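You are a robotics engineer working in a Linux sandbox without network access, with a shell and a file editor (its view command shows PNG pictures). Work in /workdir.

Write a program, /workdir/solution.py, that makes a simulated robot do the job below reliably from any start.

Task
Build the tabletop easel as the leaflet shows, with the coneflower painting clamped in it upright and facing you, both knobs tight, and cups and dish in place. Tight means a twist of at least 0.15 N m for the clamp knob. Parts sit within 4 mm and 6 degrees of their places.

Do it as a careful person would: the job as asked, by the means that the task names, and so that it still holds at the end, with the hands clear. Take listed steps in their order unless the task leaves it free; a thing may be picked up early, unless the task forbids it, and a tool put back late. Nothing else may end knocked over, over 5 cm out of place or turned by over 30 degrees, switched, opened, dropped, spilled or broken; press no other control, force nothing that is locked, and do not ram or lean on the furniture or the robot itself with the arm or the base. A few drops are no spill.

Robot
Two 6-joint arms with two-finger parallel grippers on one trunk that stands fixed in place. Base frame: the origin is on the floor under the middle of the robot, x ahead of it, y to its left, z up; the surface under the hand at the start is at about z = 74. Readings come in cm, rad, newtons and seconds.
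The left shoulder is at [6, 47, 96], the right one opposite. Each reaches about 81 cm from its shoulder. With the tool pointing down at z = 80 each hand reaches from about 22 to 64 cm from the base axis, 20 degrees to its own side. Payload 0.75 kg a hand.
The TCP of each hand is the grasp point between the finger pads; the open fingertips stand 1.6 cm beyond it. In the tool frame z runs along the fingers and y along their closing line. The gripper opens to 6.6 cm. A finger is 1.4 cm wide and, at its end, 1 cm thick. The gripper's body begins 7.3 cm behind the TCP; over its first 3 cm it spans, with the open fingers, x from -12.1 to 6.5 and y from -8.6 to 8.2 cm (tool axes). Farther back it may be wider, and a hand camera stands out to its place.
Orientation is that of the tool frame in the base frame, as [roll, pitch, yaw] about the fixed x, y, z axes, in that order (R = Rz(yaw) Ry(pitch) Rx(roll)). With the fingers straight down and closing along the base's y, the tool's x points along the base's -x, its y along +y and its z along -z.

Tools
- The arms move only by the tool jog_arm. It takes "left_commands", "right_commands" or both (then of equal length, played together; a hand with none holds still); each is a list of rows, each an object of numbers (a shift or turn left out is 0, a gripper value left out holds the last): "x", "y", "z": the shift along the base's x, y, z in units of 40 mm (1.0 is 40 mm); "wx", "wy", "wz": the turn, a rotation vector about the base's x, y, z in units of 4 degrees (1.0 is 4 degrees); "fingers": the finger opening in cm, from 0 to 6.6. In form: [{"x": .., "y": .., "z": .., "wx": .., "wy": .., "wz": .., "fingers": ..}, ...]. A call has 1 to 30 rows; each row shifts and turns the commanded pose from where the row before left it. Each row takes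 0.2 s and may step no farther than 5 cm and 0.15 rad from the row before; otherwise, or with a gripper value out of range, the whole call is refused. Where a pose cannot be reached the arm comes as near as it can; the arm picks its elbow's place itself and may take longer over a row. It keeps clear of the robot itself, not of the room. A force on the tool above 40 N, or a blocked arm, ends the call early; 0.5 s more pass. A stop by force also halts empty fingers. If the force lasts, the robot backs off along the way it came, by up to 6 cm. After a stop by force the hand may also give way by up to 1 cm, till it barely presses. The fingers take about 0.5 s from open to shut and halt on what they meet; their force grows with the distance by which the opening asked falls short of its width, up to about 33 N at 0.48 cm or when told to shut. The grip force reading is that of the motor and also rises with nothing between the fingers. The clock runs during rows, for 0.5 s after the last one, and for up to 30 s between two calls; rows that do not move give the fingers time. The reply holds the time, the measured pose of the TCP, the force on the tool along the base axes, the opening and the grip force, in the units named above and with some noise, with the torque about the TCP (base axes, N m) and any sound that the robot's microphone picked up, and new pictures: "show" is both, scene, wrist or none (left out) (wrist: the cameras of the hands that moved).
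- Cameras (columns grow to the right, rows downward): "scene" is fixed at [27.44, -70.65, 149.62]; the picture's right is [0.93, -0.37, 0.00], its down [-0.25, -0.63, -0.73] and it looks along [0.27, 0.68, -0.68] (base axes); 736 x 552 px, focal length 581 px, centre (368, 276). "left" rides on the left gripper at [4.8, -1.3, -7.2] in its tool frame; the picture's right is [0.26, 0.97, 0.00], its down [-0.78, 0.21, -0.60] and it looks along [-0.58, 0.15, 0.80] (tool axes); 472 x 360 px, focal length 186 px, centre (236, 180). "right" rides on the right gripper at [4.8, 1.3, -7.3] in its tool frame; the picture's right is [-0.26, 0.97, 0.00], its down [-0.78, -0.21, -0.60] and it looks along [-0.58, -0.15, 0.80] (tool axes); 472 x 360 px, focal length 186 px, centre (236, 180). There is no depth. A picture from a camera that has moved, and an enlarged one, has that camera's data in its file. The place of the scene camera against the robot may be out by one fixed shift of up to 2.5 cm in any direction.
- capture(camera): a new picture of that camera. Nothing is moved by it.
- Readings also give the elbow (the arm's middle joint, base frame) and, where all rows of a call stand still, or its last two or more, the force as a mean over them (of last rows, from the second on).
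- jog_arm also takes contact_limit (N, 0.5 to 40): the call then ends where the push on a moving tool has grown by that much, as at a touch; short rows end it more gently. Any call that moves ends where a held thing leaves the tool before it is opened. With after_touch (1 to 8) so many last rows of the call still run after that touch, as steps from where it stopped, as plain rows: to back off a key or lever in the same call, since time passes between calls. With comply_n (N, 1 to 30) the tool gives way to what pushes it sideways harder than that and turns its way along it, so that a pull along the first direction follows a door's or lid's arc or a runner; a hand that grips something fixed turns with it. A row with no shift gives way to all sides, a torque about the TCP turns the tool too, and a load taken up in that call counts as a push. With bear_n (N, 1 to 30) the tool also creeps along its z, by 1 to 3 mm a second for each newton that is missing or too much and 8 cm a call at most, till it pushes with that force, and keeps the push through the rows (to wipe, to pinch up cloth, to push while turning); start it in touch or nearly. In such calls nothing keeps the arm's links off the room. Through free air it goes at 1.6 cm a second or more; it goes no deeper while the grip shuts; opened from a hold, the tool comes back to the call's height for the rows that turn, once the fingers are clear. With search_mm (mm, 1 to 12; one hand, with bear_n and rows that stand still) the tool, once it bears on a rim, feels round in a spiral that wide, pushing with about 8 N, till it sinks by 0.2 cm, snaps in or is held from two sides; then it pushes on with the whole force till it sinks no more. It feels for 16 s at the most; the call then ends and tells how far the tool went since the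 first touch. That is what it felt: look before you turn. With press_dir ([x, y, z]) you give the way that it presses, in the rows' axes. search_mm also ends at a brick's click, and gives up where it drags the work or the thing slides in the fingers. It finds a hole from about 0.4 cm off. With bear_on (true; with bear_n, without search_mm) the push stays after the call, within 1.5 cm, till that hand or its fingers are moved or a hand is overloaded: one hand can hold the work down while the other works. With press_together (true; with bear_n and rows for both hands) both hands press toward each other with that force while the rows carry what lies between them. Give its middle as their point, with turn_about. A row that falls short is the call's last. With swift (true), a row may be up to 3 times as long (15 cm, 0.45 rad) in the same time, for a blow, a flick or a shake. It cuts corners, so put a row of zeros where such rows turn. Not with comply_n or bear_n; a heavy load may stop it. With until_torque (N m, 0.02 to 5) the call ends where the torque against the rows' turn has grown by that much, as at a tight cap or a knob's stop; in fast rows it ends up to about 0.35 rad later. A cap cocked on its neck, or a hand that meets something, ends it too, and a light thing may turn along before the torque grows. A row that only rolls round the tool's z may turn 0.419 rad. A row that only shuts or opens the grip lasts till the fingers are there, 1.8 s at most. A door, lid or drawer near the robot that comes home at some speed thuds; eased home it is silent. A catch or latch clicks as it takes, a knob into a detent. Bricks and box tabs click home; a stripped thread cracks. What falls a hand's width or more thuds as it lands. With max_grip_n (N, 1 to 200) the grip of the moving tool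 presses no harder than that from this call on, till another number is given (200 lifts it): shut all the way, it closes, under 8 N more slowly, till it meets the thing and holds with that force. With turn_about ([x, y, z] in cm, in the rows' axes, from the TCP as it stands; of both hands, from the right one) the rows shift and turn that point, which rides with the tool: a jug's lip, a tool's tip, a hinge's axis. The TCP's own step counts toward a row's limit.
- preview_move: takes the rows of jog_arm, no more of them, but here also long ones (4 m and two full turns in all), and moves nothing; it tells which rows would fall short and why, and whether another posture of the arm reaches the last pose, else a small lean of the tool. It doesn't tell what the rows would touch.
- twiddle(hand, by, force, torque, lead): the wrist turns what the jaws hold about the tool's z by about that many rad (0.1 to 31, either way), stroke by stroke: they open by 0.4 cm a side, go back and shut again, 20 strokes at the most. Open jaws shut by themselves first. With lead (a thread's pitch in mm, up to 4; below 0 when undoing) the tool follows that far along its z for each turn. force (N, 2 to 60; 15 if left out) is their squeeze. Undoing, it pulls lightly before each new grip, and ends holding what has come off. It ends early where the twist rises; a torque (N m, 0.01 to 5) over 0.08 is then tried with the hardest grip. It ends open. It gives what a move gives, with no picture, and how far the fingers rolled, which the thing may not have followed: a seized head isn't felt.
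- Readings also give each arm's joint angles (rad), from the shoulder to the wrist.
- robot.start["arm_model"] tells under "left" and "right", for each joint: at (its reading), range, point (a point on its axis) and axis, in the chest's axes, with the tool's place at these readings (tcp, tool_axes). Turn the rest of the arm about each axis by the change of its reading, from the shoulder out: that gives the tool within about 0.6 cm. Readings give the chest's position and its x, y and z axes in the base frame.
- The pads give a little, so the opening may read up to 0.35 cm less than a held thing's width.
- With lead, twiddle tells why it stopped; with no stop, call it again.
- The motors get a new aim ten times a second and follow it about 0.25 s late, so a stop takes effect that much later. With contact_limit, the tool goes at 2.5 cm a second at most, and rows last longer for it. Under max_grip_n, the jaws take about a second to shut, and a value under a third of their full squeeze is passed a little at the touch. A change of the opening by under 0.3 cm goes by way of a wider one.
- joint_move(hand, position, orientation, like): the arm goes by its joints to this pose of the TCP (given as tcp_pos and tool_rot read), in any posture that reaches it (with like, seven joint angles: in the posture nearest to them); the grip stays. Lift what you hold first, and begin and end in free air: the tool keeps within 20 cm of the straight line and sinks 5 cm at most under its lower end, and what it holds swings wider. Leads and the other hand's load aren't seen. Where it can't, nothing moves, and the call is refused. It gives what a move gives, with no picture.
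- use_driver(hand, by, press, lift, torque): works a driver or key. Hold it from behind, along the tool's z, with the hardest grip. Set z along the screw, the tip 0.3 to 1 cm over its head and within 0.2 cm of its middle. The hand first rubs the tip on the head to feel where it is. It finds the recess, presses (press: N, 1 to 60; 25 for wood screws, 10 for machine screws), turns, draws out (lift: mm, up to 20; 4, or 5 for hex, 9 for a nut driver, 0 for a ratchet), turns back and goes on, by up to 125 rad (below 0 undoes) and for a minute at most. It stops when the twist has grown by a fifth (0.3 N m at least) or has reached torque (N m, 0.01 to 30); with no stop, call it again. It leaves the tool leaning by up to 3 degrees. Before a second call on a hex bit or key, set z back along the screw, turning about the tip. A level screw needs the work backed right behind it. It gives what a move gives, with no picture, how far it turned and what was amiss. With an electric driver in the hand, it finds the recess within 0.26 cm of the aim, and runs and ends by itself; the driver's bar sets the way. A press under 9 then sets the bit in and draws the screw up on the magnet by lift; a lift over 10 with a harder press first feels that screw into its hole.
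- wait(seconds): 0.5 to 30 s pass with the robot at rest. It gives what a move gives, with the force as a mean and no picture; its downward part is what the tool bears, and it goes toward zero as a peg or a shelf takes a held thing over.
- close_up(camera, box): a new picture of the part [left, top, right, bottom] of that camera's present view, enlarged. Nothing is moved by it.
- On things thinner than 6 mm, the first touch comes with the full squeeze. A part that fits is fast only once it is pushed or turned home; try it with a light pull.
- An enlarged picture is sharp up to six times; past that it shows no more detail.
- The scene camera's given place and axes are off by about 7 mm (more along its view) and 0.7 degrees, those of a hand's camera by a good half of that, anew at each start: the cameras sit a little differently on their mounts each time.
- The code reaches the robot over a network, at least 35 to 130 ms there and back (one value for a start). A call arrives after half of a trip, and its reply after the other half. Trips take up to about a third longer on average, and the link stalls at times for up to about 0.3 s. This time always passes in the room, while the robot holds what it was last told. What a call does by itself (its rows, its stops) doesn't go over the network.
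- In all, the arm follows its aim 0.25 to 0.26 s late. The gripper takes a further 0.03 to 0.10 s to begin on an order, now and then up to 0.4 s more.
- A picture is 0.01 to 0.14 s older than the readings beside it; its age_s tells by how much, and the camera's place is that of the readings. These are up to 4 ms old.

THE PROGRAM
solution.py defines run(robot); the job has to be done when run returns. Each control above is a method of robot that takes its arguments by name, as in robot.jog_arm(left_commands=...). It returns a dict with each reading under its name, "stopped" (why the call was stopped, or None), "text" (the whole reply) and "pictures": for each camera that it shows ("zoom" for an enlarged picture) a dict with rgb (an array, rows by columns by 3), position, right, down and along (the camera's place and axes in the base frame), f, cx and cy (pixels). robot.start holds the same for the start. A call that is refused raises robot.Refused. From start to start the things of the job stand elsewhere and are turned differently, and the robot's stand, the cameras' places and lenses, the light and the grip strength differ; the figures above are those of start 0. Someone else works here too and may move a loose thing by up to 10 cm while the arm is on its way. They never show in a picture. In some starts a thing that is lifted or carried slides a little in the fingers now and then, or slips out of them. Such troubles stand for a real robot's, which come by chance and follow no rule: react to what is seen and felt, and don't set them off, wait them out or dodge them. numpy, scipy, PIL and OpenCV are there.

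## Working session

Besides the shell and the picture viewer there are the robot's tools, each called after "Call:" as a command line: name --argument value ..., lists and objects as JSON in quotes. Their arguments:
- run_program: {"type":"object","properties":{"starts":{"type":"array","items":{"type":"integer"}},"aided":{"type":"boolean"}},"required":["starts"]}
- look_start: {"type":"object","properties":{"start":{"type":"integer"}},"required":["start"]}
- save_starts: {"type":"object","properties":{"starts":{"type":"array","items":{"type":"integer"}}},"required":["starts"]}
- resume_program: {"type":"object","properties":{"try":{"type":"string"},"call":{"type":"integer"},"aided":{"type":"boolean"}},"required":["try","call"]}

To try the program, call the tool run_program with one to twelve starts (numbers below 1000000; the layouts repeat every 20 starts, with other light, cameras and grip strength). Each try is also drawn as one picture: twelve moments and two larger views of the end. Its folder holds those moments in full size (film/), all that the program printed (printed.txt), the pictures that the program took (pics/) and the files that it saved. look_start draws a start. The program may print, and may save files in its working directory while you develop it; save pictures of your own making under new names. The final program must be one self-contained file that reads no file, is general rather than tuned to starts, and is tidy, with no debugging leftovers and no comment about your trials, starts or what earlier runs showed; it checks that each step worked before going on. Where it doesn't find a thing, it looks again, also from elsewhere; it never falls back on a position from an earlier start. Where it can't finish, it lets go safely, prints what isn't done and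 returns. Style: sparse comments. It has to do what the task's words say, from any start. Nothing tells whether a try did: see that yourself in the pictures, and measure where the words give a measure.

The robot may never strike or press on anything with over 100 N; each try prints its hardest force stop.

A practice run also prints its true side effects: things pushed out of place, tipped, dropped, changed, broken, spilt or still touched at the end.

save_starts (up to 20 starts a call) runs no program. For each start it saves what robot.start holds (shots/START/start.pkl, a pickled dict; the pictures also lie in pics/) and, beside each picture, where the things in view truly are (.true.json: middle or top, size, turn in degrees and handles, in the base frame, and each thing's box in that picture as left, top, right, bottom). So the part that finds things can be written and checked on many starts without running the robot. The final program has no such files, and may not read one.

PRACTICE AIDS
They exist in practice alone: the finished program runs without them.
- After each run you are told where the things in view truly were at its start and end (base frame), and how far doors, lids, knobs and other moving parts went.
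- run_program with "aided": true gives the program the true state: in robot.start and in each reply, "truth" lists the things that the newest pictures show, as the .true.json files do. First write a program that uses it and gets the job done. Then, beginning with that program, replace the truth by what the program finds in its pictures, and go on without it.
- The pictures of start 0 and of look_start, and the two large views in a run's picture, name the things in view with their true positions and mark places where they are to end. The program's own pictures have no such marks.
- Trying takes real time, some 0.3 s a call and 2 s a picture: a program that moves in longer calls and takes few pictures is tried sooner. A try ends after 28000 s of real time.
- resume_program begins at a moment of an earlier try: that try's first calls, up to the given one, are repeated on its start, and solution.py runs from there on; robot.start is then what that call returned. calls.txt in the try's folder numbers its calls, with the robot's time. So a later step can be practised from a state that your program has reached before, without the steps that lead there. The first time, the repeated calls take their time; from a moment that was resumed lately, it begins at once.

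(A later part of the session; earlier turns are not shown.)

```bash
cd /workdir && sed -n 1,360p src/g_handling.py
```

```text
# ---------------------------------------------------------------- ways to hold the parts

STEPS = (-6.5, -4, -2, 0, 2, 4, 6.5)
SPINS = turn(Z, np.arange(0, 360, 15))
# For each grip: the point between the pads, the line that they close along, and the width.
GRIPS = {
    'base': [(apply(FRAME, (0, s * SPAN, SOCKET - 2.4)), Y, 3.57) for s in SIDES],
    'upright': [((0, 0, z), axis, width) for z in range(6, 23, 3) for axis, width in ((Y, 1.98), (X, 1.38))],
    'peg': [((0, 0, 0.85), Y, 1.4), ((0, 0, -1.2), Y, 0.57), ((0, 0, -0.25), Z, 3.5)],
    'ledge': [((-1.05, y, 0.9), X, 5.1) for y in STEPS] + [((-1.75, y, 1.14), Z, 2.28) for y in STEPS],
    'painting': [((0, s * 7.2, z), X, 0.4) for s in SIDES for z in (1.5, 3.5, 5.5, 7.5, 9.5)]
    + [((0, y, z), X, 0.4) for y in np.arange(-6, 7, 1.5) for z in (0.8, 10.2)],
    'clamp': [((-0.2, y, 0.85), X, 3.4) for y in STEPS] + [((0.3, y, 0.8), Z, 1.6) for y in STEPS],
    'rail': [((0, y, 0.72), X, 2.4) for y in STEPS] + [((0, y, 0.6), Z, 1.2) for y in STEPS[1:-1]],
    'knob': [((0, 0, 1.05), Y, 2.68), ((0.3, 0, 0.8), Z, 1.6)],
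    'cup': [((0, 0, 2.5), Y, 4.2), ((0, 2.02, 2.9), Y, 0.15)],
    'dish': [((0, y, 1.3), X, 4.4) for y in (-2, 0, 2)] + [((0, 3.15, 1.5), Y, 0.3), ((2.05, 0, 1.5), X, 0.3)],
}
OFF_CENTRE = {'upright': 0.14, 'ledge': 0.3, 'painting': 0.12, 'clamp': 0.3, 'rail': 0.35}
WIDER, LOOSE, SHALLOW = 1.6, 0.8, 0.3
SCOOP_GAP, STEEP = 6.2, [42]


class Holds:
    """Poses G of the tool in a part's frame, by kind of hold and by the part's symmetries."""

    def __init__(self, name, G, width, cost, spun=True):
        self.name, self.width, self.cost = name, np.asarray(width, float), np.asarray(cost, float)
        self.G = SPINS[::24 if not spun else 1 if name in ROUND else 12 if name in TWOFOLD else 24] @ G[:, None]

    def only(self, some):
        return Holds(self.name, self.G[some, 0], self.width[some], self.cost[some])

    def askew(self, T, shoulders):
        """Some holds from above on a part that lies at T, turned off square about the vertical and raised a little."""
        poses = (T @ self.G).reshape(-1, 4, 4)
        some = np.flatnonzero((poses[:, 2, 2] < -0.3) & (np.abs(poses[:, 2, 1]) < 0.3))
        stretch = np.min([norm(apply(poses[some], -20 * Z) - shoulder, axis=1) for shoulder in shoulders], 0)
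        some = np.union1d(some[np.argsort(stretch)[:200]], RANDOM.permutation(some)[:400])
        degrees, lifts = box((-32, -16, 0, 16, 32), (0, 0.25), (0,)).T[:2, :, None]
        pads, kinds = apply(poses[some], PAD), some // self.G.shape[1]
        G = inv(T) @ shift(z=lifts) @ pose(pads) @ turn(Z, degrees) @ pose(-pads) @ poses[some]
        width, cost = self.width[kinds] + 2 * np.tan(np.abs(degrees) * DEG), self.cost[kinds] + np.abs(degrees) / 8 + 3 * lifts
        return Holds(self.name, G.reshape(-1, 4, 4), width.ravel(), cost.ravel(), False)

    def rate(self, arm, tracks, extra, bodies):
        """Arm.reach for a track from each pose, by hold and symmetry."""
        cost, q = arm.reach(tracks, np.repeat(np.minimum(self.width + extra, OPEN), self.G.shape[1]), bodies, 0.05)
        return cost.reshape(self.G.shape[:2]), q[:, 0].reshape(*self.G.shape[:2], 6)


@functools.cache
def all_holds(name, degrees=15):
    shape, rows = SHAPES[name], []
    points = shape.P[np.unique(shape.P // min(0.7, shape.radius / 6), axis=0, return_index=True)[1]]
    for point, axis, width in GRIPS[name]:
        turns = (turn(Y, np.arange(0, 360, degrees))[:, None] @ SPINS[::12]).reshape(-1, 4, 4)
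        poses = pose(point, facing(np.roll(axis, 1), axis)) @ turns @ pose(-PAD)
        local = apply(inv(poses), points)
        room = [solid.depth(local) - 0.7 for solid in gripper_shape(1).solids + gripper_shape(-1).solids]
        room += [solid.depth(local - (0, s * (width / 2 + 0.15), 0)) for s in SIDES for solid in FINGERS[s].solids]
        cost = OFF_CENTRE.get(name, 0.06) * norm(point - shape.centre) + (name == 'cup' and width < 1)
        rows += [(G @ shift(z=-back), width, cost + 3 * back) for G in poses[np.min(room, (0, 2)) > 0] for back in (0, SHALLOW)]
    return Holds(name, *map(np.array, zip(*rows)))


def cheapest(cost, most):
    return np.argsort(cost)[:min(np.isfinite(cost).sum(), most)]


def leaning(way, degrees):
    """Downward directions that lean along a level way by these angles."""
    return np.outer(np.sin(degrees * DEG), way) - np.outer(np.cos(degrees * DEG), Z)


def lies_flat(part, T):
    return part.name == 'painting' and abs(T[2, 0]) > 0.8 and not part.held


def scoop(T, G, ground):
    """For holds G on a painting that lies at T: the slanted tool's poses with its lower finger before the edge
    and under it, and how far that finger then reaches under the painting."""
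    pad, way = apply(G, PAD), G[:, :3, 2]
    inset = np.min(((8, 5.5) + np.sign(way[:, 1:]) * (pad[:, 1:] - (0, 5.5))) / (np.abs(way[:, 1:]) + 1e-9), 1)
    edge, ahead, across = apply(T, pad - way * inset[:, None]), unit(way @ T[:3, :3].T * (1, 1, 0)), (T @ G)[:, :3, 0]
    floor = np.max([ground.height(edge + a * ahead + b * across) for a in (-1.5, 0, 1, 2) for b in (-1.1, 1.1)], 0)
    gap = np.minimum(edge[:, 2] - 0.2 - 0.7 * np.abs(across[:, 2]) - floor, 1.5)[:, None]
    slant = np.where(gap > 1.3, 27, STEEP[0]) * DEG
    R = facing(np.cos(slant) * ahead - np.sin(slant) * Z, (T @ G)[:, :3, 1])
    tip = np.sign(R[:, 2:, 1]) * (0, -SCOOP_GAP / 2 - 1, 0) + (0, 0, 1.6)
    under = (gap - np.cos(slant)) / np.sin(slant)
    poses = [pose(edge + ahead * (d - np.sin(slant)) - Z * (gap + 0.1), R) @ pose(-tip) for d in (-0.7, under * np.cos(slant) + 0.6)]
    fits = (inset < 1) & (gap[:, 0] > 1.03) & ((gap[:, 0] > 1.3) | (np.abs(way).max(1) > 0.95))
    return np.stack(poses, 1), np.where(fits, under[:, 0], 0)


def overlap(part):
    """How far the fingertips reach onto the painting that they hold."""
    return np.min((8, 5.5) - np.abs(apply(inv(part.local), 1.6 * Z)[1:] - (0, 5.5)))


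class Place:
    """Where a part goes. It goes down its own z for depth once its mouths meet the bodies in sight, entering
    by one of the entries: tracks of poses against that of the first touch."""

    last = 0.0

    def __init__(self, where, depth, sight, mouths=((0, 0, 0),), entries=shift(z=np.array([(0.25, -0.7)])), above=2.0):
        self.where, self.depth, self.sight, self.entries = where, depth, sight, entries
        self.mouths, self.above = np.array(mouths, float), above

    def pose(self, out=0.0):
        return self.where() @ shift(z=out)

    def track(self):
        return self.pose(np.r_[self.depth + self.above, np.linspace(self.depth, self.last, 2 + int(self.depth / 3))])


class Recess(Place):
    """A place into which a part sinks the last bit by its own weight."""

    last = 0.25


class Thread(Place):
    """A place that a part is screwed down into."""

    def track(self):
        return self.pose(self.depth + np.array((self.above, 0, 0, 0))) @ turn(Z, np.array((0, 0, -30, -60)))


class Spot:
    """A pose in which a part can be set down."""

    def __init__(self, T):
        self.T, self.mouths = T, np.zeros((0, 3))

    def track(self):
        return shift(z=np.array((3, 0))) @ self.T


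# ---------------------------------------------------------------- planning a part's way

class Planner(Bench):
    def holder(self, part):
        return next((arm for arm in self.arms if arm.held is part), None)

    def scenery(self, part):
        return self.fixed + [p for p in self.parts if p is not part and not p.held]

    def approaches(self, arm, part, holds, T=None, more=()):
        """Costs and joint angles, by hold and symmetry, of picking the part up."""
        T, G = part.T if T is None else T, holds.G.reshape(-1, 4, 4)
        poses, under = scoop(T, G, self.ground()) if lies_flat(part, T) else ((T @ G)[:, None], np.full(len(G), 1.3))
        tracks = np.concatenate([poses[:, :1] @ shift(z=np.array((-7, -3))), poses, shift(z=3) @ poses[:, -1:]], 1)
        tracks[under == 0] = np.nan
        cost, q = holds.rate(arm, tracks, SCOOP_GAP - 0.4 if lies_flat(part, T) else WIDER, self.scenery(part) + list(more))
        return cost + 0.08 * np.nan_to_num(norm((q - arm.q) * PACE, axis=-1)) + 2.5 * (1.3 - under).reshape(cost.shape), q

    def ease(self, part, T=None, more=()):
        """The least cost of picking the part up."""
        holds, picks = self.beginnings(part, T, more)
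        return min(np.min(cost + holds.cost[:, None]) for cost, _ in picks.values())

    def steering(self, part, poses, holds):
        """The cost, arm, hold, width and joint angles with which the part is best gripped and led through the poses."""
        T, options = poses @ holds.G.reshape(-1, 1, 4, 4), []
        tracks = np.concatenate([T[:, :1] @ shift(z=np.array((-6, -3))), T, T[:, -1:] @ shift(z=-5)], 1)
        for arm in self.arms:
            cost, q = holds.rate(arm, tracks, WIDER, self.scenery(part))
            cost += holds.cost[:, None]
            k = np.unravel_index(cost.argmin(), cost.shape)
            options.append((cost[k], arm, holds.G[k], holds.width[k[0]], q[k]))
        return min(options, key=first)

    def deliveries(self, arm, part, holds, place):
        """Costs and joint angles, by hold and symmetry, of putting the part in its place and drawing back."""
        T = place.track() @ holds.G.reshape(-1, 1, 4, 4)
        cost, q = holds.rate(arm, np.concatenate([T, T[:, -1:] @ shift(z=np.array((-2, -5)))], 1), LOOSE, self.scenery(part))
        seen = apply(inv(holds.G @ arm.camera.local), place.mouths)
        unseen = np.any(np.abs(seen[..., :2] + (0, 0.35) * seen[..., 2:]) > (1.1, 0.45) * seen[..., 2:], -1)
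        return cost + 1.5 * unseen.sum(-1) / max(len(place.mouths), 1) + holds.cost[:, None], q

    def crowding(self, arm, G, width, holds):
        """The cost of each hold for the other hand while this one has the hold G."""
        bodies = [Body('hand', body.shape, G @ shift(y=s * (width + LOOSE) / 2))
                  for body, s in zip([arm.hand] + arm.fingers, (0, 1, -1))]
        balls = arm.other.hand_balls(np.minimum(holds.width + WIDER, OPEN))[:, None]
        room = clearance(apply(holds.G, balls[..., :3]), balls[..., 3], bodies)
        return np.where(room > 0.5, 1 / np.maximum(room, 0.5), np.inf)

    def meeting(self, part, giver, given, taken, width):
        """The cost and both arms' joint angles for a handover from the hold given to the hold taken."""
        R = Rotation.random(1500, RANDOM).as_matrix()
        T = pose(RANDOM.uniform((24, -16, 82), (46, 16, 104), (1500, 3)), R) @ pose(-part.shape.centre)
        balls, bodies = part.shape.balls(), self.scenery(part)
        T = T[clearance(apply(T, balls[:, :3]), balls[:, 3], bodies) > 2.5]
        backs = shift(z=np.array((0, -3, -6)))
        mine, q = giver.reach((T @ given)[:, None] @ backs, width[0] + LOOSE, bodies, 1.5)
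        T, mine, q = T[mine < np.inf], mine[mine < np.inf], q[mine < np.inf]
        theirs, r = giver.other.reach((T @ taken)[:, None] @ backs, width[1] + WIDER, bodies, 1.5)
        cost = mine + theirs + 0.08 * (apply(T, part.shape.centre)[:, 2] - 82)
        for i in cheapest(cost, 8):
            if min(giver.other.room(r[i], width[1] + WIDER, giver.bodies_at(q[i, 0], width[0])).min(),
                   giver.room(q[i], width[0] + LOOSE, giver.other.bodies_at(r[i, 0], width[1])).min()) > 0.3:
                return cost[i], q[i, 0], r[i, 2]
        return np.inf, None, None

    def handovers(self, part, firsts, starts, ends, twice):
        """Options that go on with a handover: their cost, the first arm, its hold, and what it does next."""
        holds, pairs, options = all_holds(part.name), [], []
        for arm, start in starts.items():
            onward = ends[arm.other]
            for k in cheapest(ends[arm], 6 * twice):
                back = self.crowding(arm, holds.G[k, 0], holds.width[k], holds).min(1)
                onward = np.minimum(onward, ends[arm][k] + back + holds.cost + 8)
            some = cheapest(onward, 120)
            seconds = holds.only(some)
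            for k in cheapest(start + firsts.cost, 24 * (len(some) > 0)):
                cost = (start[k] + firsts.cost[k] + onward[some, None]
                        + self.crowding(arm, firsts.G[k, 0], firsts.width[k], seconds))
                pairs += [(cost[i].min(), arm, k, seconds.G[i, cost[i].argmin()], seconds.width[i])
                          for i in cheapest(cost.min(1), 12 if part.held else 2)]
        for cost, arm, k, G, width in sorted(pairs, key=first)[:24]:
            if cost + 5 < min(options, key=first, default=[np.inf])[0]:
                extra, *angles = self.meeting(part, arm, firsts.G[k, 0], G, (firsts.width[k], width))
                options.append((cost + extra + 2, arm, k, (G, width, *angles)))
        return options

    def spots(self, part):
        """Poses in which the part could lie free of all else, on either side of the easel."""
        grid, radius = box(np.arange(-18, 14, 1.5), np.arange(-54, 54.1, 1.5), (0,)), part.shape.radius
        inside = np.min((16.5, 42) - np.abs(grid[:, :2]), 1)
        grid[:, 2] = (TABLE_Z - BOARD_Z) * (inside < 0)
        grid = apply(self.board.T, grid[(np.abs(inside) > min(radius + 0.5, 5)) & (grid[:, 0] - radius > -19)])
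        others = [b for b in self.scenery(part) + [self.outline] if b not in (self.board, self.table)]
        room = clearance(grid[:, None] + Z, radius, others, 5)
        cost = norm(np.abs(grid[:, :2]) - (40, 22), axis=1) / 8 + np.where(room > 0.5, 6 / (np.abs(room) + 0.1), np.inf)
        ups = np.unique(UPS[part.name], axis=0)
        if not part.held:
            ups = ups[[np.argmax(ups @ part.T[2, :3])]]
        for side in SIDES:
            for point in grid[cheapest(np.where(grid[:, 1] * side > 0, cost, np.inf), 1)]:
                for up in ups:
                    for R in (SPINS[::24 if part.name in ROUND and up[2] else 3] @ pose(R=swing(up, Z)))[:, :3, :3]:
                        lowest = (part.shape.corners @ R.T)[:, 2].min()
                        yield Spot(pose(point - (R @ part.shape.centre) * (1, 1, 0) - lowest * Z, R))

    def stagings(self, part, firsts, starts, ends):
        """Options that go on by setting the part down where it can be taken better."""
        holds, options = all_holds(part.name), []
        for spot in self.spots(part):
            puts = []
            for arm, start in starts.items():
                some = cheapest(start + firsts.cost, 40)
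                cost = start[some] + self.deliveries(arm, part, firsts.only(some), spot)[0].min(1)
                puts += [(cost[i], arm, some[i]) for i in cheapest(cost, 1)]
            if puts:
                onward = 30 - 5 * (spot.T[2, :3] @ UPS[part.name][0])
                for arm, end in ends.items():
                    some = cheapest(end, 30)
                    again = self.approaches(arm, part, holds.only(some), spot.T, [self.outline])[0].min(1)
                    onward = np.min(np.r_[onward, again + end[some]])
                cost, arm, k = min(puts, key=first)
                options.append((cost + onward + 4, arm, k, spot))
        return options

    def beginnings(self, part, T=None, more=()):
        """The holds that there are to begin with, and for each arm their costs and joint angles."""
        arm, holds = self.holder(part), all_holds(part.name)
        if arm:
            return Holds(part.name, inv(part.local)[None], [arm.width], [0]), {arm: (np.zeros((1, 1)), arm.q[None, None])}
        picks = {arm: self.approaches(arm, part, holds, T, more) for arm in self.arms}
        if min(cost.min() for cost, _ in picks.values()) == np.inf and part.name != 'painting':
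            holds = all_holds(part.name, 5).askew(part.T if T is None else T, [arm.shoulder.T[:3, 3] for arm in self.arms])
            picks = {arm: self.approaches(arm, part, holds, T, more) for arm in self.arms}
        return holds, picks

    def push_tracks(self, part, way, length, ground):
        """Kinds of track on which the fingertips push a part that far along the ground, with their opening."""
        across, corners = np.cross(Z, way), part.corners
        along, widest = (corners - part.centre) @ way, np.clip(np.ptp(corners @ across) / 2 - 2, 0, 5)

        def tracks(R, ends, height, lead):
            tips = box((-0.7, 0.7), (0,), (1.6,)) @ R.swapaxes(1, 2)
            toes = lead * np.outer((tips @ way).max(1), way) + np.outer(tips[..., 2].min(1), Z)
            T = pose(ends * (1, 1, 0) + height * Z - toes[:, None] - (1 - lead) * R[:, None, :, 2] * (1.6, 1.6, 0), R[:, None])
            return np.concatenate([T[:, :1] @ shift(z=-6), T, T[:, 1:] @ shift(z=-5)], 1)

        ends = part.centre + np.outer(along.min() + np.array((-1, length)), way)
        trail = np.linspace(ends[0] - 1.4 * way, ends[1] + 0.5 * way, 16)
        for gap in widest * np.array((0.6, 1, 0.3, 0)):
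            floor = ground.height(trail[:, None] + np.outer((-1.3, -0.2, 0.2, 1.3) + np.repeat((-gap, gap), 2) / 2, across))
            if np.ptp(floor, axis=0).max() < 0.1 and floor.max() + 0.1 < corners[along < along.min() + 0.5, 2].mean():
                R = np.concatenate([facing(leaning(way, np.arange(-45, 46, 15)), s * across) for s in SIDES])
                yield tracks(R, ends, floor.max() + 0.12, 1), gap
                break
        if part.name == 'dish' and part.T[2, 2] > 0.8:
            outs = [unit((part.centre - arm.shoulder.T[:3, 3]) * (1, 1, 0)) for arm in self.arms]
            R = np.concatenate([facing(leaning(out, np.arange(30, 56, 5)), np.cross(Z, out)) for out in outs])
            yield tracks(R, part.centre + np.outer((0, length + 1), way), part.centre[2] + 0.15, 0), 0

    def pushes(self, part):
        """Options for pushing a part to where it can be picked up, or nearer to that: cost, arm, track, opening, angles, pose."""
        ground, balls, scenery = self.ground(), part.shape.balls(), self.scenery(part)
        flat, loose = part.name == 'painting', [p for p in self.parts if p is not part and not p.placed and p is not self.base]
        havens = [(7, 40, 0) if part.corners[:, 2].max() > BOARD_Z else (-19, 52, 0)] if flat else [(0, 24, 0), (0, -24, 0)]
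        axes = [unit(a * (1, 1, 0)) for a in part.T[:3, :3].T if abs(a[2]) < 0.5]

        def away(T):
            return norm((apply(T, part.shape.centre) - apply(self.board.T, havens))[:, :2], axis=1).min()

        def room(T, bodies):
            return clearance(apply(T, balls[:, :3]), balls[:, 3], bodies)

        for way in [s * axis for axis in ((self.board.T @ SPINS[:12:3])[:, :3, 0] if part.name in ROUND + ('dish',) else axes)
                    for s in SIDES]:
            bumps, T = 0, part.T
            for length in np.arange(1.2, 20 if flat else 8, 1.2):
                moved = pose(1.2 * way) @ T
                (T,), _ = ground.rest(PATTERNS[part.name], apply(moved, part.shape.centre)[None], moved[None, :3, :3])
                if (T - moved)[2, 3] > 0.45 or any(room(T, [body]) < min(0.3, room(part.T, [body]) - 0.1)
                                                   for body in (self.rests, self.base)):
                    break
                level = ground.level(part.name, T)
                T = T if level is None else level
                bumps += room(T, loose) < 0.2
                nearer = 30 + away(T) if away(T) < away(part.T) - 0.5 else np.inf
                steady = not flat or ground.level(part.name, T, 1.2) is not None
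                options = [(*arm.reach(tracks, gap, scenery, 0.05), arm, tracks, gap) for arm in self.arms
                           for tracks, gap in self.push_tracks(part, way, length, ground) if steady or nearer < np.inf]
                if any(np.isfinite(option[0]).any() for option in options):
                    worth = min(self.ease(part, T), nearer) if steady else nearer
                    for cost, q, arm, tracks, gap in options:
                        cost += 2 * (1 + tracks[:, 0, 2, 2]) + worth + 0.08 * length + bumps + 3 * (level is None and not flat)
                        yield cost.min(), arm, tracks[cost.argmin()], gap, q[cost.argmin(), 0], T

    def plan(self, part, place, aside=False):
        """The cheapest way to go on: the first arm, its hold and joint angles, and a handover, a spot or None."""
        holds, (firsts, picks) = all_holds(part.name), self.beginnings(part)
        starts = {arm: cost.min(1) for arm, (cost, _) in picks.items()}
        ends = {arm: self.deliveries(arm, part, firsts, place)[0].min(1) for arm in starts}
        options = [(np.inf if aside else np.min(starts[arm] + ends[arm]), arm, np.argmin(starts[arm] + ends[arm]), None)
                   for arm in starts]
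        if min(options, key=first)[0] > 9:
            if firsts is not holds:
                ends = {arm: self.deliveries(arm, part, holds, place)[0].min(1) for arm in self.arms}
            if part.name in OFF_CENTRE and not aside:
                options += self.handovers(part, firsts, starts, ends, False)
            if min(options, key=first)[0] > 16 and part.name != 'painting':
                options += self.stagings(part, firsts, starts, ends)
            if min(options, key=first)[0] > 25 and not aside:
                options += self.handovers(part, firsts, starts, ends, True)
        log('PLAN',part.name,[('%.1f'%o[0],o[1].name[0],type(o[3]).__name__) for o in sorted(options,key=first)[:3]]) #DEV
        cost, arm, k, then = min(options, key=first)
        if cost == np.inf:
            raise Mishap('no way was found to bring the %s to its place' % part.name)
        j = picks[arm][0][k].argmin()
```

```bash
cd /workdir && sed -n 361,710p src/g_handling.py
```

```text
        return arm, firsts.G[k, j], firsts.width[k], picks[arm][1][k, j], then


# ---------------------------------------------------------------- picking, handing over and putting in

class Hands(Planner):
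    def fetch(self, part, place, aside=False):
        """Gets the part into a hand that can put it in its place and returns that arm; or just sets it aside."""
        for _ in range(9):
            if part.held and part.name == 'painting' and overlap(part) < 0.6:
                self.deepen(self.holder(part), part)
            arm, G, width, q, then = self.plan(part, place, aside)
            log('   hold',arm.name,apply(G,PAD),'z',G[:3,2],'y',G[:3,1],'q',q) #DEV
            if not part.held:
                self.pick(arm, part, G, width, q)
            elif then is None:
                return arm
            elif isinstance(then, Spot):
                self.set_down(arm, part, then)
                if aside:
                    return None
            else:
                self.hand_over(arm, part, *then)
        raise Mishap('the %s could not be taken hold of' % part.name)

    def views(self, arms, points):
        """Enlarged views of the points from the scene's camera and these arms', if they show any of them."""
        return [self.snap(arm, points) for arm in arms + [None] if self.shows(arm, points, self.parts) > 0.1]

    def look_at(self, arms, part):
        """Sharpens the pose of a part that a hand is near."""
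        views = self.views(arms, part.corners)
        self.unsettle(part, 0.1)
        if not self.fit(views, [part], 0.55):
            raise Mishap('the %s is not where it was' % part.name)

    def square(self, part, T):
        """Of the part's poses that look alike, takes the one that is turned like T."""
        degrees = heading(inv(T) @ part.T)
        if part.name in ROUND + TWOFOLD + ('upright',):
            self.belief.reframe(part, turn(Z, -degrees if part.name in ROUND else 180 * round(degrees / 180)))

    def identify(self, arm, part):
        """Makes sure from close by how the part lies, or finds where it has gone. True if it is as was thought."""
        wide, T = self.snap(arm), part.T
        self.orient(wide, [part])
        views = self.views([arm], part.corners + RANDOM.normal(size=part.corners.shape) * 0.4)
        part.found = False
        if not (self.adopt(part, [(T, 1)], views) and self.borne_out(views, part) > 0.7):
            part.found = False
            self.seek([part], views + [wide], T)
        if not part.found:
            raise Mishap('the %s has gone' % part.name)
        self.square(part, T)
        return norm(part.centre - apply(T, part.shape.centre)) < 0.6 and apart(T, part.T)[1] < 10

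    def inspect(self, part):
        """Has the nearer hand's camera look at a part."""
        arm = min(self.arms, key=lambda arm: (arm.held is not None, -arm.side * part.centre[1]))
        self.park(arm.other)
        way = unit(part.centre - arm.shoulder.T[:3, 3]) - 0.6 * Z
        self.travel(arm, self.vantage(arm, part.corners, 17 + part.shape.radius, way, 45), OPEN)
        self.identify(arm, part)

    def take_stock(self, lost=()):
        """Surveys the table, and looks from close by for parts that are no longer found."""
        known = self.parts + list(lost)
        self.survey()
        for part in known:
            if not part.found:
                with contextlib.suppress(Mishap):
                    self.inspect(part)

    def gauge_easel(self):
        """Measures anew where the easel stands, for it slides easily; False if it can't be made out."""
        standing = [p for p in self.parts if p.placed]
        points = np.vstack([p.corners for p in standing])
        views = [self.snap(None, points)] + [self.snap(arm) for arm in self.arms if self.shows(arm, points, standing) > 0.3]
        before, results = self.belief.save(), []
        for cm in (0.15, 0.8, 3):
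            self.unsettle(self.base, cm)
            share = fit(self.belief, views, [self.rests] + standing[::-1], self.blockers(), 0)[0]
            results.append((share - 0.02 * cm, self.belief.save()))
            self.belief.restore(before)
            if share > 0.72:
                break
        share, best = max(results, key=first)
        if share > 0.5:
            self.belief.restore(best)
        log('   EASEL',*['%.2f'%r[0] for r in results],(inv(self.board.T)@self.base.T)[:2,3],'%.1f'%heading(inv(self.board.T)@self.base.T)) #DEV
        return share > 0.5

    def shove(self, part):
        cost, arm, track, gap, q, goal = min(self.pushes(part), key=first, default=[np.inf] * 6)
        if cost == np.inf:
            raise Mishap('the %s can be neither gripped nor pushed' % part.name)
        log('SHOVE',part.name,'%.1f'%cost,arm.name,part.centre,apply(goal,part.shape.centre)) #DEV
        self.park(arm.other)
        self.travel(arm, q, gap)
        if self.identify(arm, part):
            arm.slide(shift(z=0.7) @ track[1])
            arm.skim(*track[1:3])
            arm.draw_back(5, pose(0.4 * unit((track[1] - track[2])[:3, 3]) + 0.5 * Z))
            part.local = goal
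            self.identify(arm, part)
            self.take_stock()

    def close_on(self, arm, part, G, width):
        scooped = lies_flat(part, part.T)
        under = scoop(part.T, G[None], self.ground())[1][0] if scooped else None

        def stages():
            return scoop(part.T, G[None], self.ground())[0][0] if scooped else [part.T @ G]

        arm.slide(stages()[0] @ shift(z=-2.6), 2)
        self.look_at([arm], part)
        if scooped:
            arm.skim(*stages(), bearing=under < 1.3)
        else:
            arm.settle(stages()[0] @ shift(z=-2.2), 0.2, PAD, arm.T[:3, 2])
            arm.slide(stages()[0], 1)
            arm.settle(stages()[0], 0.13, PAD, tries=3)
        log('   closing, off by',apply(inv(stages()[-1])@arm.T,PAD)-PAD,arm.force) #DEV
        arm.grip(0)
        log('   gap %.2f for %.2f'%(arm.gap,width)) #DEV
        if not 0.3 * width - 0.05 < arm.gap < width + 0.35:
            arm.grip(width + WIDER)
            arm.draw_back()
            raise Mishap('the %s was not gripped' % part.name)
        self.belief.attach(part, arm.hand)
        expected = part.local @ G
        centred = shift(y=-apply(expected, PAD)[1]) @ pose(PAD, swing(expected[:3, 1], Y)) @ pose(-PAD) @ part.local
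        arm.held, arm.width, arm.other.held = part, arm.gap + 0.1, None
        part.local, part.level = shift(z=1.5 - under) @ inv(G) if scooped else centred, False
        self.unsettle(part, 0.5 if scooped else 0.15)

    def let_go(self, arm, parent=None, back=5):
        if arm.held:
            self.belief.attach(arm.held, parent)
        arm.held = None
        arm.grip(arm.width + LOOSE)
        arm.draw_back(back)

    def pick(self, arm, part, G, width, q):
        self.park(arm.other)
        self.travel(arm, q, SCOOP_GAP if lies_flat(part, part.T) else width + WIDER)
        if self.identify(arm, part):
            self.close_on(arm, part, G, width)
            arm.slide(shift(z=max(3, BOARD_Z + 2 - part.corners[:, 2].min())) @ arm.T, 1)
            self.check_hold(arm)

    def deepen(self, arm, part):
        """Stands the painting on its far edge and slides the fingers farther onto it."""
        way, balls = inv(part.local)[:3, 2], part.shape.balls()
        R = turn(Z, RANDOM.uniform(0, 360, 400))[:, :3, :3] @ swing(np.sign(way) * (np.abs(way) == np.abs(way).max()), -Z)
        places = apply(arm.T, PAD) + RANDOM.normal(size=(400, 3)) * (5, 5, 0)
        T, wobble = self.ground().rest(PATTERNS[part.name], places, R)
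        room = clearance(apply(T, balls[:, :3]), balls[:, 3], [b for b in self.scenery(part) if b not in (self.board, self.table)])
        cost, q = arm.reach(shift(z=np.array((3, 0, -1.2))) @ (T @ inv(part.local))[:, None], 1, self.obstacles(arm), 1)
        cost += np.where((wobble < 0.1) & (room > 1.5), 0.3 * np.nan_to_num(norm((q[:, 0] - arm.q) * PACE, axis=1)), np.inf)
        if cost.min() < np.inf:
            self.travel(arm, q[cost.argmin(), 0])
            self.orient(self.snap(arm))
            self.check_hold(arm)
            T, lacking = T[cost.argmin()], 1.3 - overlap(part)
            arm.settle(shift(z=0.5) @ T @ inv(part.local), 0.25)
            self.carry(arm, shift(z=-0.7) @ T)
            arm.grip(0.9)
            self.carry(arm, shift(z=-lacking) @ T)
            arm.target = None
            arm.grip(0)
            part.local = inv(arm.T) @ shift(z=(T - part.T)[2, 3]) @ part.T
            self.unsettle(part, 0.3)
            arm.slide(shift(z=3) @ arm.T, 1)
            self.check_hold(arm)
            log('   deepened to %.2f'%overlap(part),arm.gap) #DEV

    def seize(self, part, poses, holds):
        """Grips a part where it is, so that it can be led through the poses; returns the arm, or None if there is no way."""
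        cost, arm, G, width, q = self.steering(part, poses, holds)
        if cost < np.inf:
            self.park(arm.other)
            self.travel(arm, q, width + WIDER)
            self.close_on(arm, part, G, width)
            return arm

    def check_hold(self, arm):
        if not self.gauge_hold(arm):
            raise Mishap('the %s is not in the hand as it should be' % arm.held.name)

    def gauge_hold(self, arm):
        """Finds how the part sits in the fingers; False if it can't be made out."""
        part, views, local = arm.held, self.views([arm], arm.held.corners), arm.held.local
        self.unsettle(part, 0.1)
        if self.fit(views, [part], 0.62):
            return True
        views = self.views([arm], apply(arm.T, PAD + box(*[(-1, 1)] * 3) * (part.shape.radius + 1)))
        before, results = self.belief.save(), []
        for axis, degrees in [(Y, a) for a in (0, -20, 20, -45, 45, -75, 75)] + [(axis, a) for axis in (X, Z) for a in (-18, 18)]:
            part.local = turn(axis, degrees, PAD) @ local
            self.unsettle(part, 0.6)
            self.fit(views, [part], 0.3)
            results.append((self.borne_out(views, part), self.belief.save()))
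            self.belief.restore(before)
        share, best = max(results, key=first)
        log('   rehold',*['%.2f'%r[0] for r in results]) #DEV
        if share > 0.58:
            self.belief.restore(best)
        return share > 0.58

    def hand_over(self, giver, part, G, width, q, r):
        taker = giver.other
        log('   to',apply(G,PAD),'z',G[:3,2],'y',G[:3,1]) #DEV
        self.park(taker)
        self.travel(giver, q)
        self.check_hold(giver)
        self.travel(taker, r, width + WIDER)
        self.look_at([taker], part)
        self.close_on(taker, part, G, width)
        self.let_go(giver, back=6)
        self.park(giver)
        self.check_hold(taker)

    def carry(self, arm, poses, step=0.5, **limits):
        """Moves the held part through these poses, pressing on what is in its way."""
        arm.slide(poses @ inv(arm.held.local), step, pressing=True, **limits)

    def bring(self, arm, part, place):
        """Brings the part to the beginning of its way in."""
        holds = Holds(part.name, inv(part.local)[None], [arm.width], [0])
        cost, q = self.deliveries(arm, part, holds, place)
        self.belief.reframe(part, inv(holds.G[0, cost.argmin()] @ part.local))
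        self.unsettle(part, 0.05)
        self.travel(arm, q[0, cost.argmin()])

    def set_down(self, arm, part, spot):
        self.bring(arm, part, spot)
        self.gauge_hold(arm)
        arm.settle(shift(z=0.6) @ spot.T @ inv(part.local), 0.25)
        self.carry(arm, shift(z=-0.3) @ spot.T)
        self.let_go(arm)
        self.identify(arm, part)

    def sight(self, part, place):
        """Measures how the held part lies against its place."""
        views = []
        for mouth in place.mouths:
            ends = np.array([apply(part.T, mouth), apply(place.pose(place.depth), mouth)])
            views += self.views(self.arms, (ends[:, None] + box(*[(-1.4, 1.4)] * 3)).reshape(-1, 3))
        self.unsettle(part, 0.03)
        for body in place.sight:
            self.unsettle(body, 0.02)
        if not self.match_up(views, part, place):
            raise Mishap('the %s and its place do not look as they should' % part.name)
        log('   sight',len(views),'off',*[apply(inv(place.pose(place.depth))@part.T,m)-m for m in place.mouths],rotvec(inv(place.pose())@part.T)/DEG) #DEV

    def match_up(self, views, part, place):
        """Fits a part and its place to the views, if need be allowing for them having shifted."""
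        before = self.belief.save()
        if self.fit(views, place.sight + [part], 0.55):
            match = np.concatenate([matches(views, body, self.blockers()) for body in place.sight])
            if len(match) < 60 or match.mean() > 0.58:
                return True
            log('   place share %.2f'%match.mean(),len(match)) #DEV
        self.belief.restore(before)
        self.gauge_easel()
        if part.held:
            self.check_hold(self.holder(part))
        for body in {part, *place.sight}:
            self.unsettle(body, 0.25)
        return self.fit(views, place.sight + [part], 0.5)

    def short(self, part, place):
        """How far the part is from home."""
        return np.mean((apply(inv(place.pose()) @ part.T, place.mouths) - place.mouths)[:, 2])

    def engaged(self, part, place, within=0.45):
        """Whether the part is in its place or on the last of its way there."""
        local, middle = inv(place.pose()) @ part.T, place.mouths.mean(0)
        square = 1 if part.name in ROUND else abs(local[0, 0]) if part.name in TWOFOLD + ('upright',) else local[0, 0]
        return (norm((apply(local, middle) - middle)[:2]) < within and min(square, local[2, 2]) > np.cos(within / 2)
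                and -0.6 < self.short(part, place) < place.depth + within - 0.4)

    def watch(self, arm, place):
        """Brings the arm's camera to where it sees a part meet its place."""
        points = apply(place.pose(place.depth), (place.mouths[:, None] + box((-1.5, 1.5), (-1.5, 1.5), (0.3,))).reshape(-1, 3))
        way = unit(points.mean(0) - arm.shoulder.T[:3, 3] + (0, 0, -10))
        with contextlib.suppress(Mishap):
            self.travel(arm, self.vantage(arm, points, 19 + np.ptp(place.mouths[:, 1]) / 2, way, 50), OPEN)

    def line_up(self, arm, part, place, start):
        for lift, within in ((0.4, 0.15), (0.08, 0.07)):
            T = place.pose(place.depth + lift) @ start @ inv(part.local)
            arm.settle(T, within, apply(part.local, place.mouths.mean(0)), part.T[:3, 2] * (lift > 0.2))
            self.sight(part, place)

    def enter(self, arm, part, place):
        tracks = place.pose(place.depth) @ place.entries @ inv(part.local)
        cost = arm.reach(tracks, arm.width, self.obstacles(arm), -0.1)[0] * RANDOM.uniform(1, 1.3, len(tracks))
        entry = place.entries[cost.argmin()]
        self.line_up(arm, part, place, entry[0])
        self.carry(arm, place.pose(place.depth) @ entry[1:])
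        if place.pose()[2, 2] < 0.5:
            self.unsettle(self.base, 0.2)
            self.sight(part, place)
        log('   entered to %.2f'%(place.depth-self.short(part,place)),(inv(place.pose())@part.T)[:2,3],arm.force) #DEV
        return self.short(part, place) < place.depth + entry[-1, 2, 3] / 2

    def press_home(self, arm, part, place):
        """Slides the part home by stages, rocking it where it sticks."""
        for _ in range(8 + int(place.depth)):
            short = self.short(part, place)
            out = max(short - (1.3 if short > place.depth - 1.5 else 3), -0.5)
            self.carry(arm, place.pose(out), 0.5 if out < 1 else 1)
            left = self.short(part, place)
            log('   push to %.2f: %.2f'%(out,left),(inv(place.pose())@part.T)[:2,3],arm.force) #DEV
            if left < 0.15:
                return
            if left > max(out, 0) + 0.7 or short - left < 0.1:
                self.carry(arm, place.pose(left))
                self.check_hold(arm)
                self.sight(part, place)
                left = self.short(part, place)
                if left < 0.15:
                    return
                rocking = turn(np.array((X, Y, -X, -Y)), 2, place.mouths.mean(0))
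                self.carry(arm, place.pose(left - 0.6) @ np.concatenate([rocking, [EYE]]))
        raise Mishap('the %s sticks' % part.name)

    def put_in(self, arm, part, place):
        for _ in range(8):
            if self.enter(arm, part, place):
                return
            self.carry(arm, place.pose(place.depth + 0.7))
            arm.target = None
        raise Mishap('the %s does not go in' % part.name)

    def release(self, arm, part, place):
        self.let_go(arm, self.base)
        self.unsettle(part, 0.15)
        if not self.match_up(self.views(self.arms, part.corners), part, place):
            raise Mishap('the %s did not stay in its place' % part.name)
        log('   REST',part.name,offset(inv(place.pose())@part.T)*(1,1,1,57,57,57)) #DEV
```

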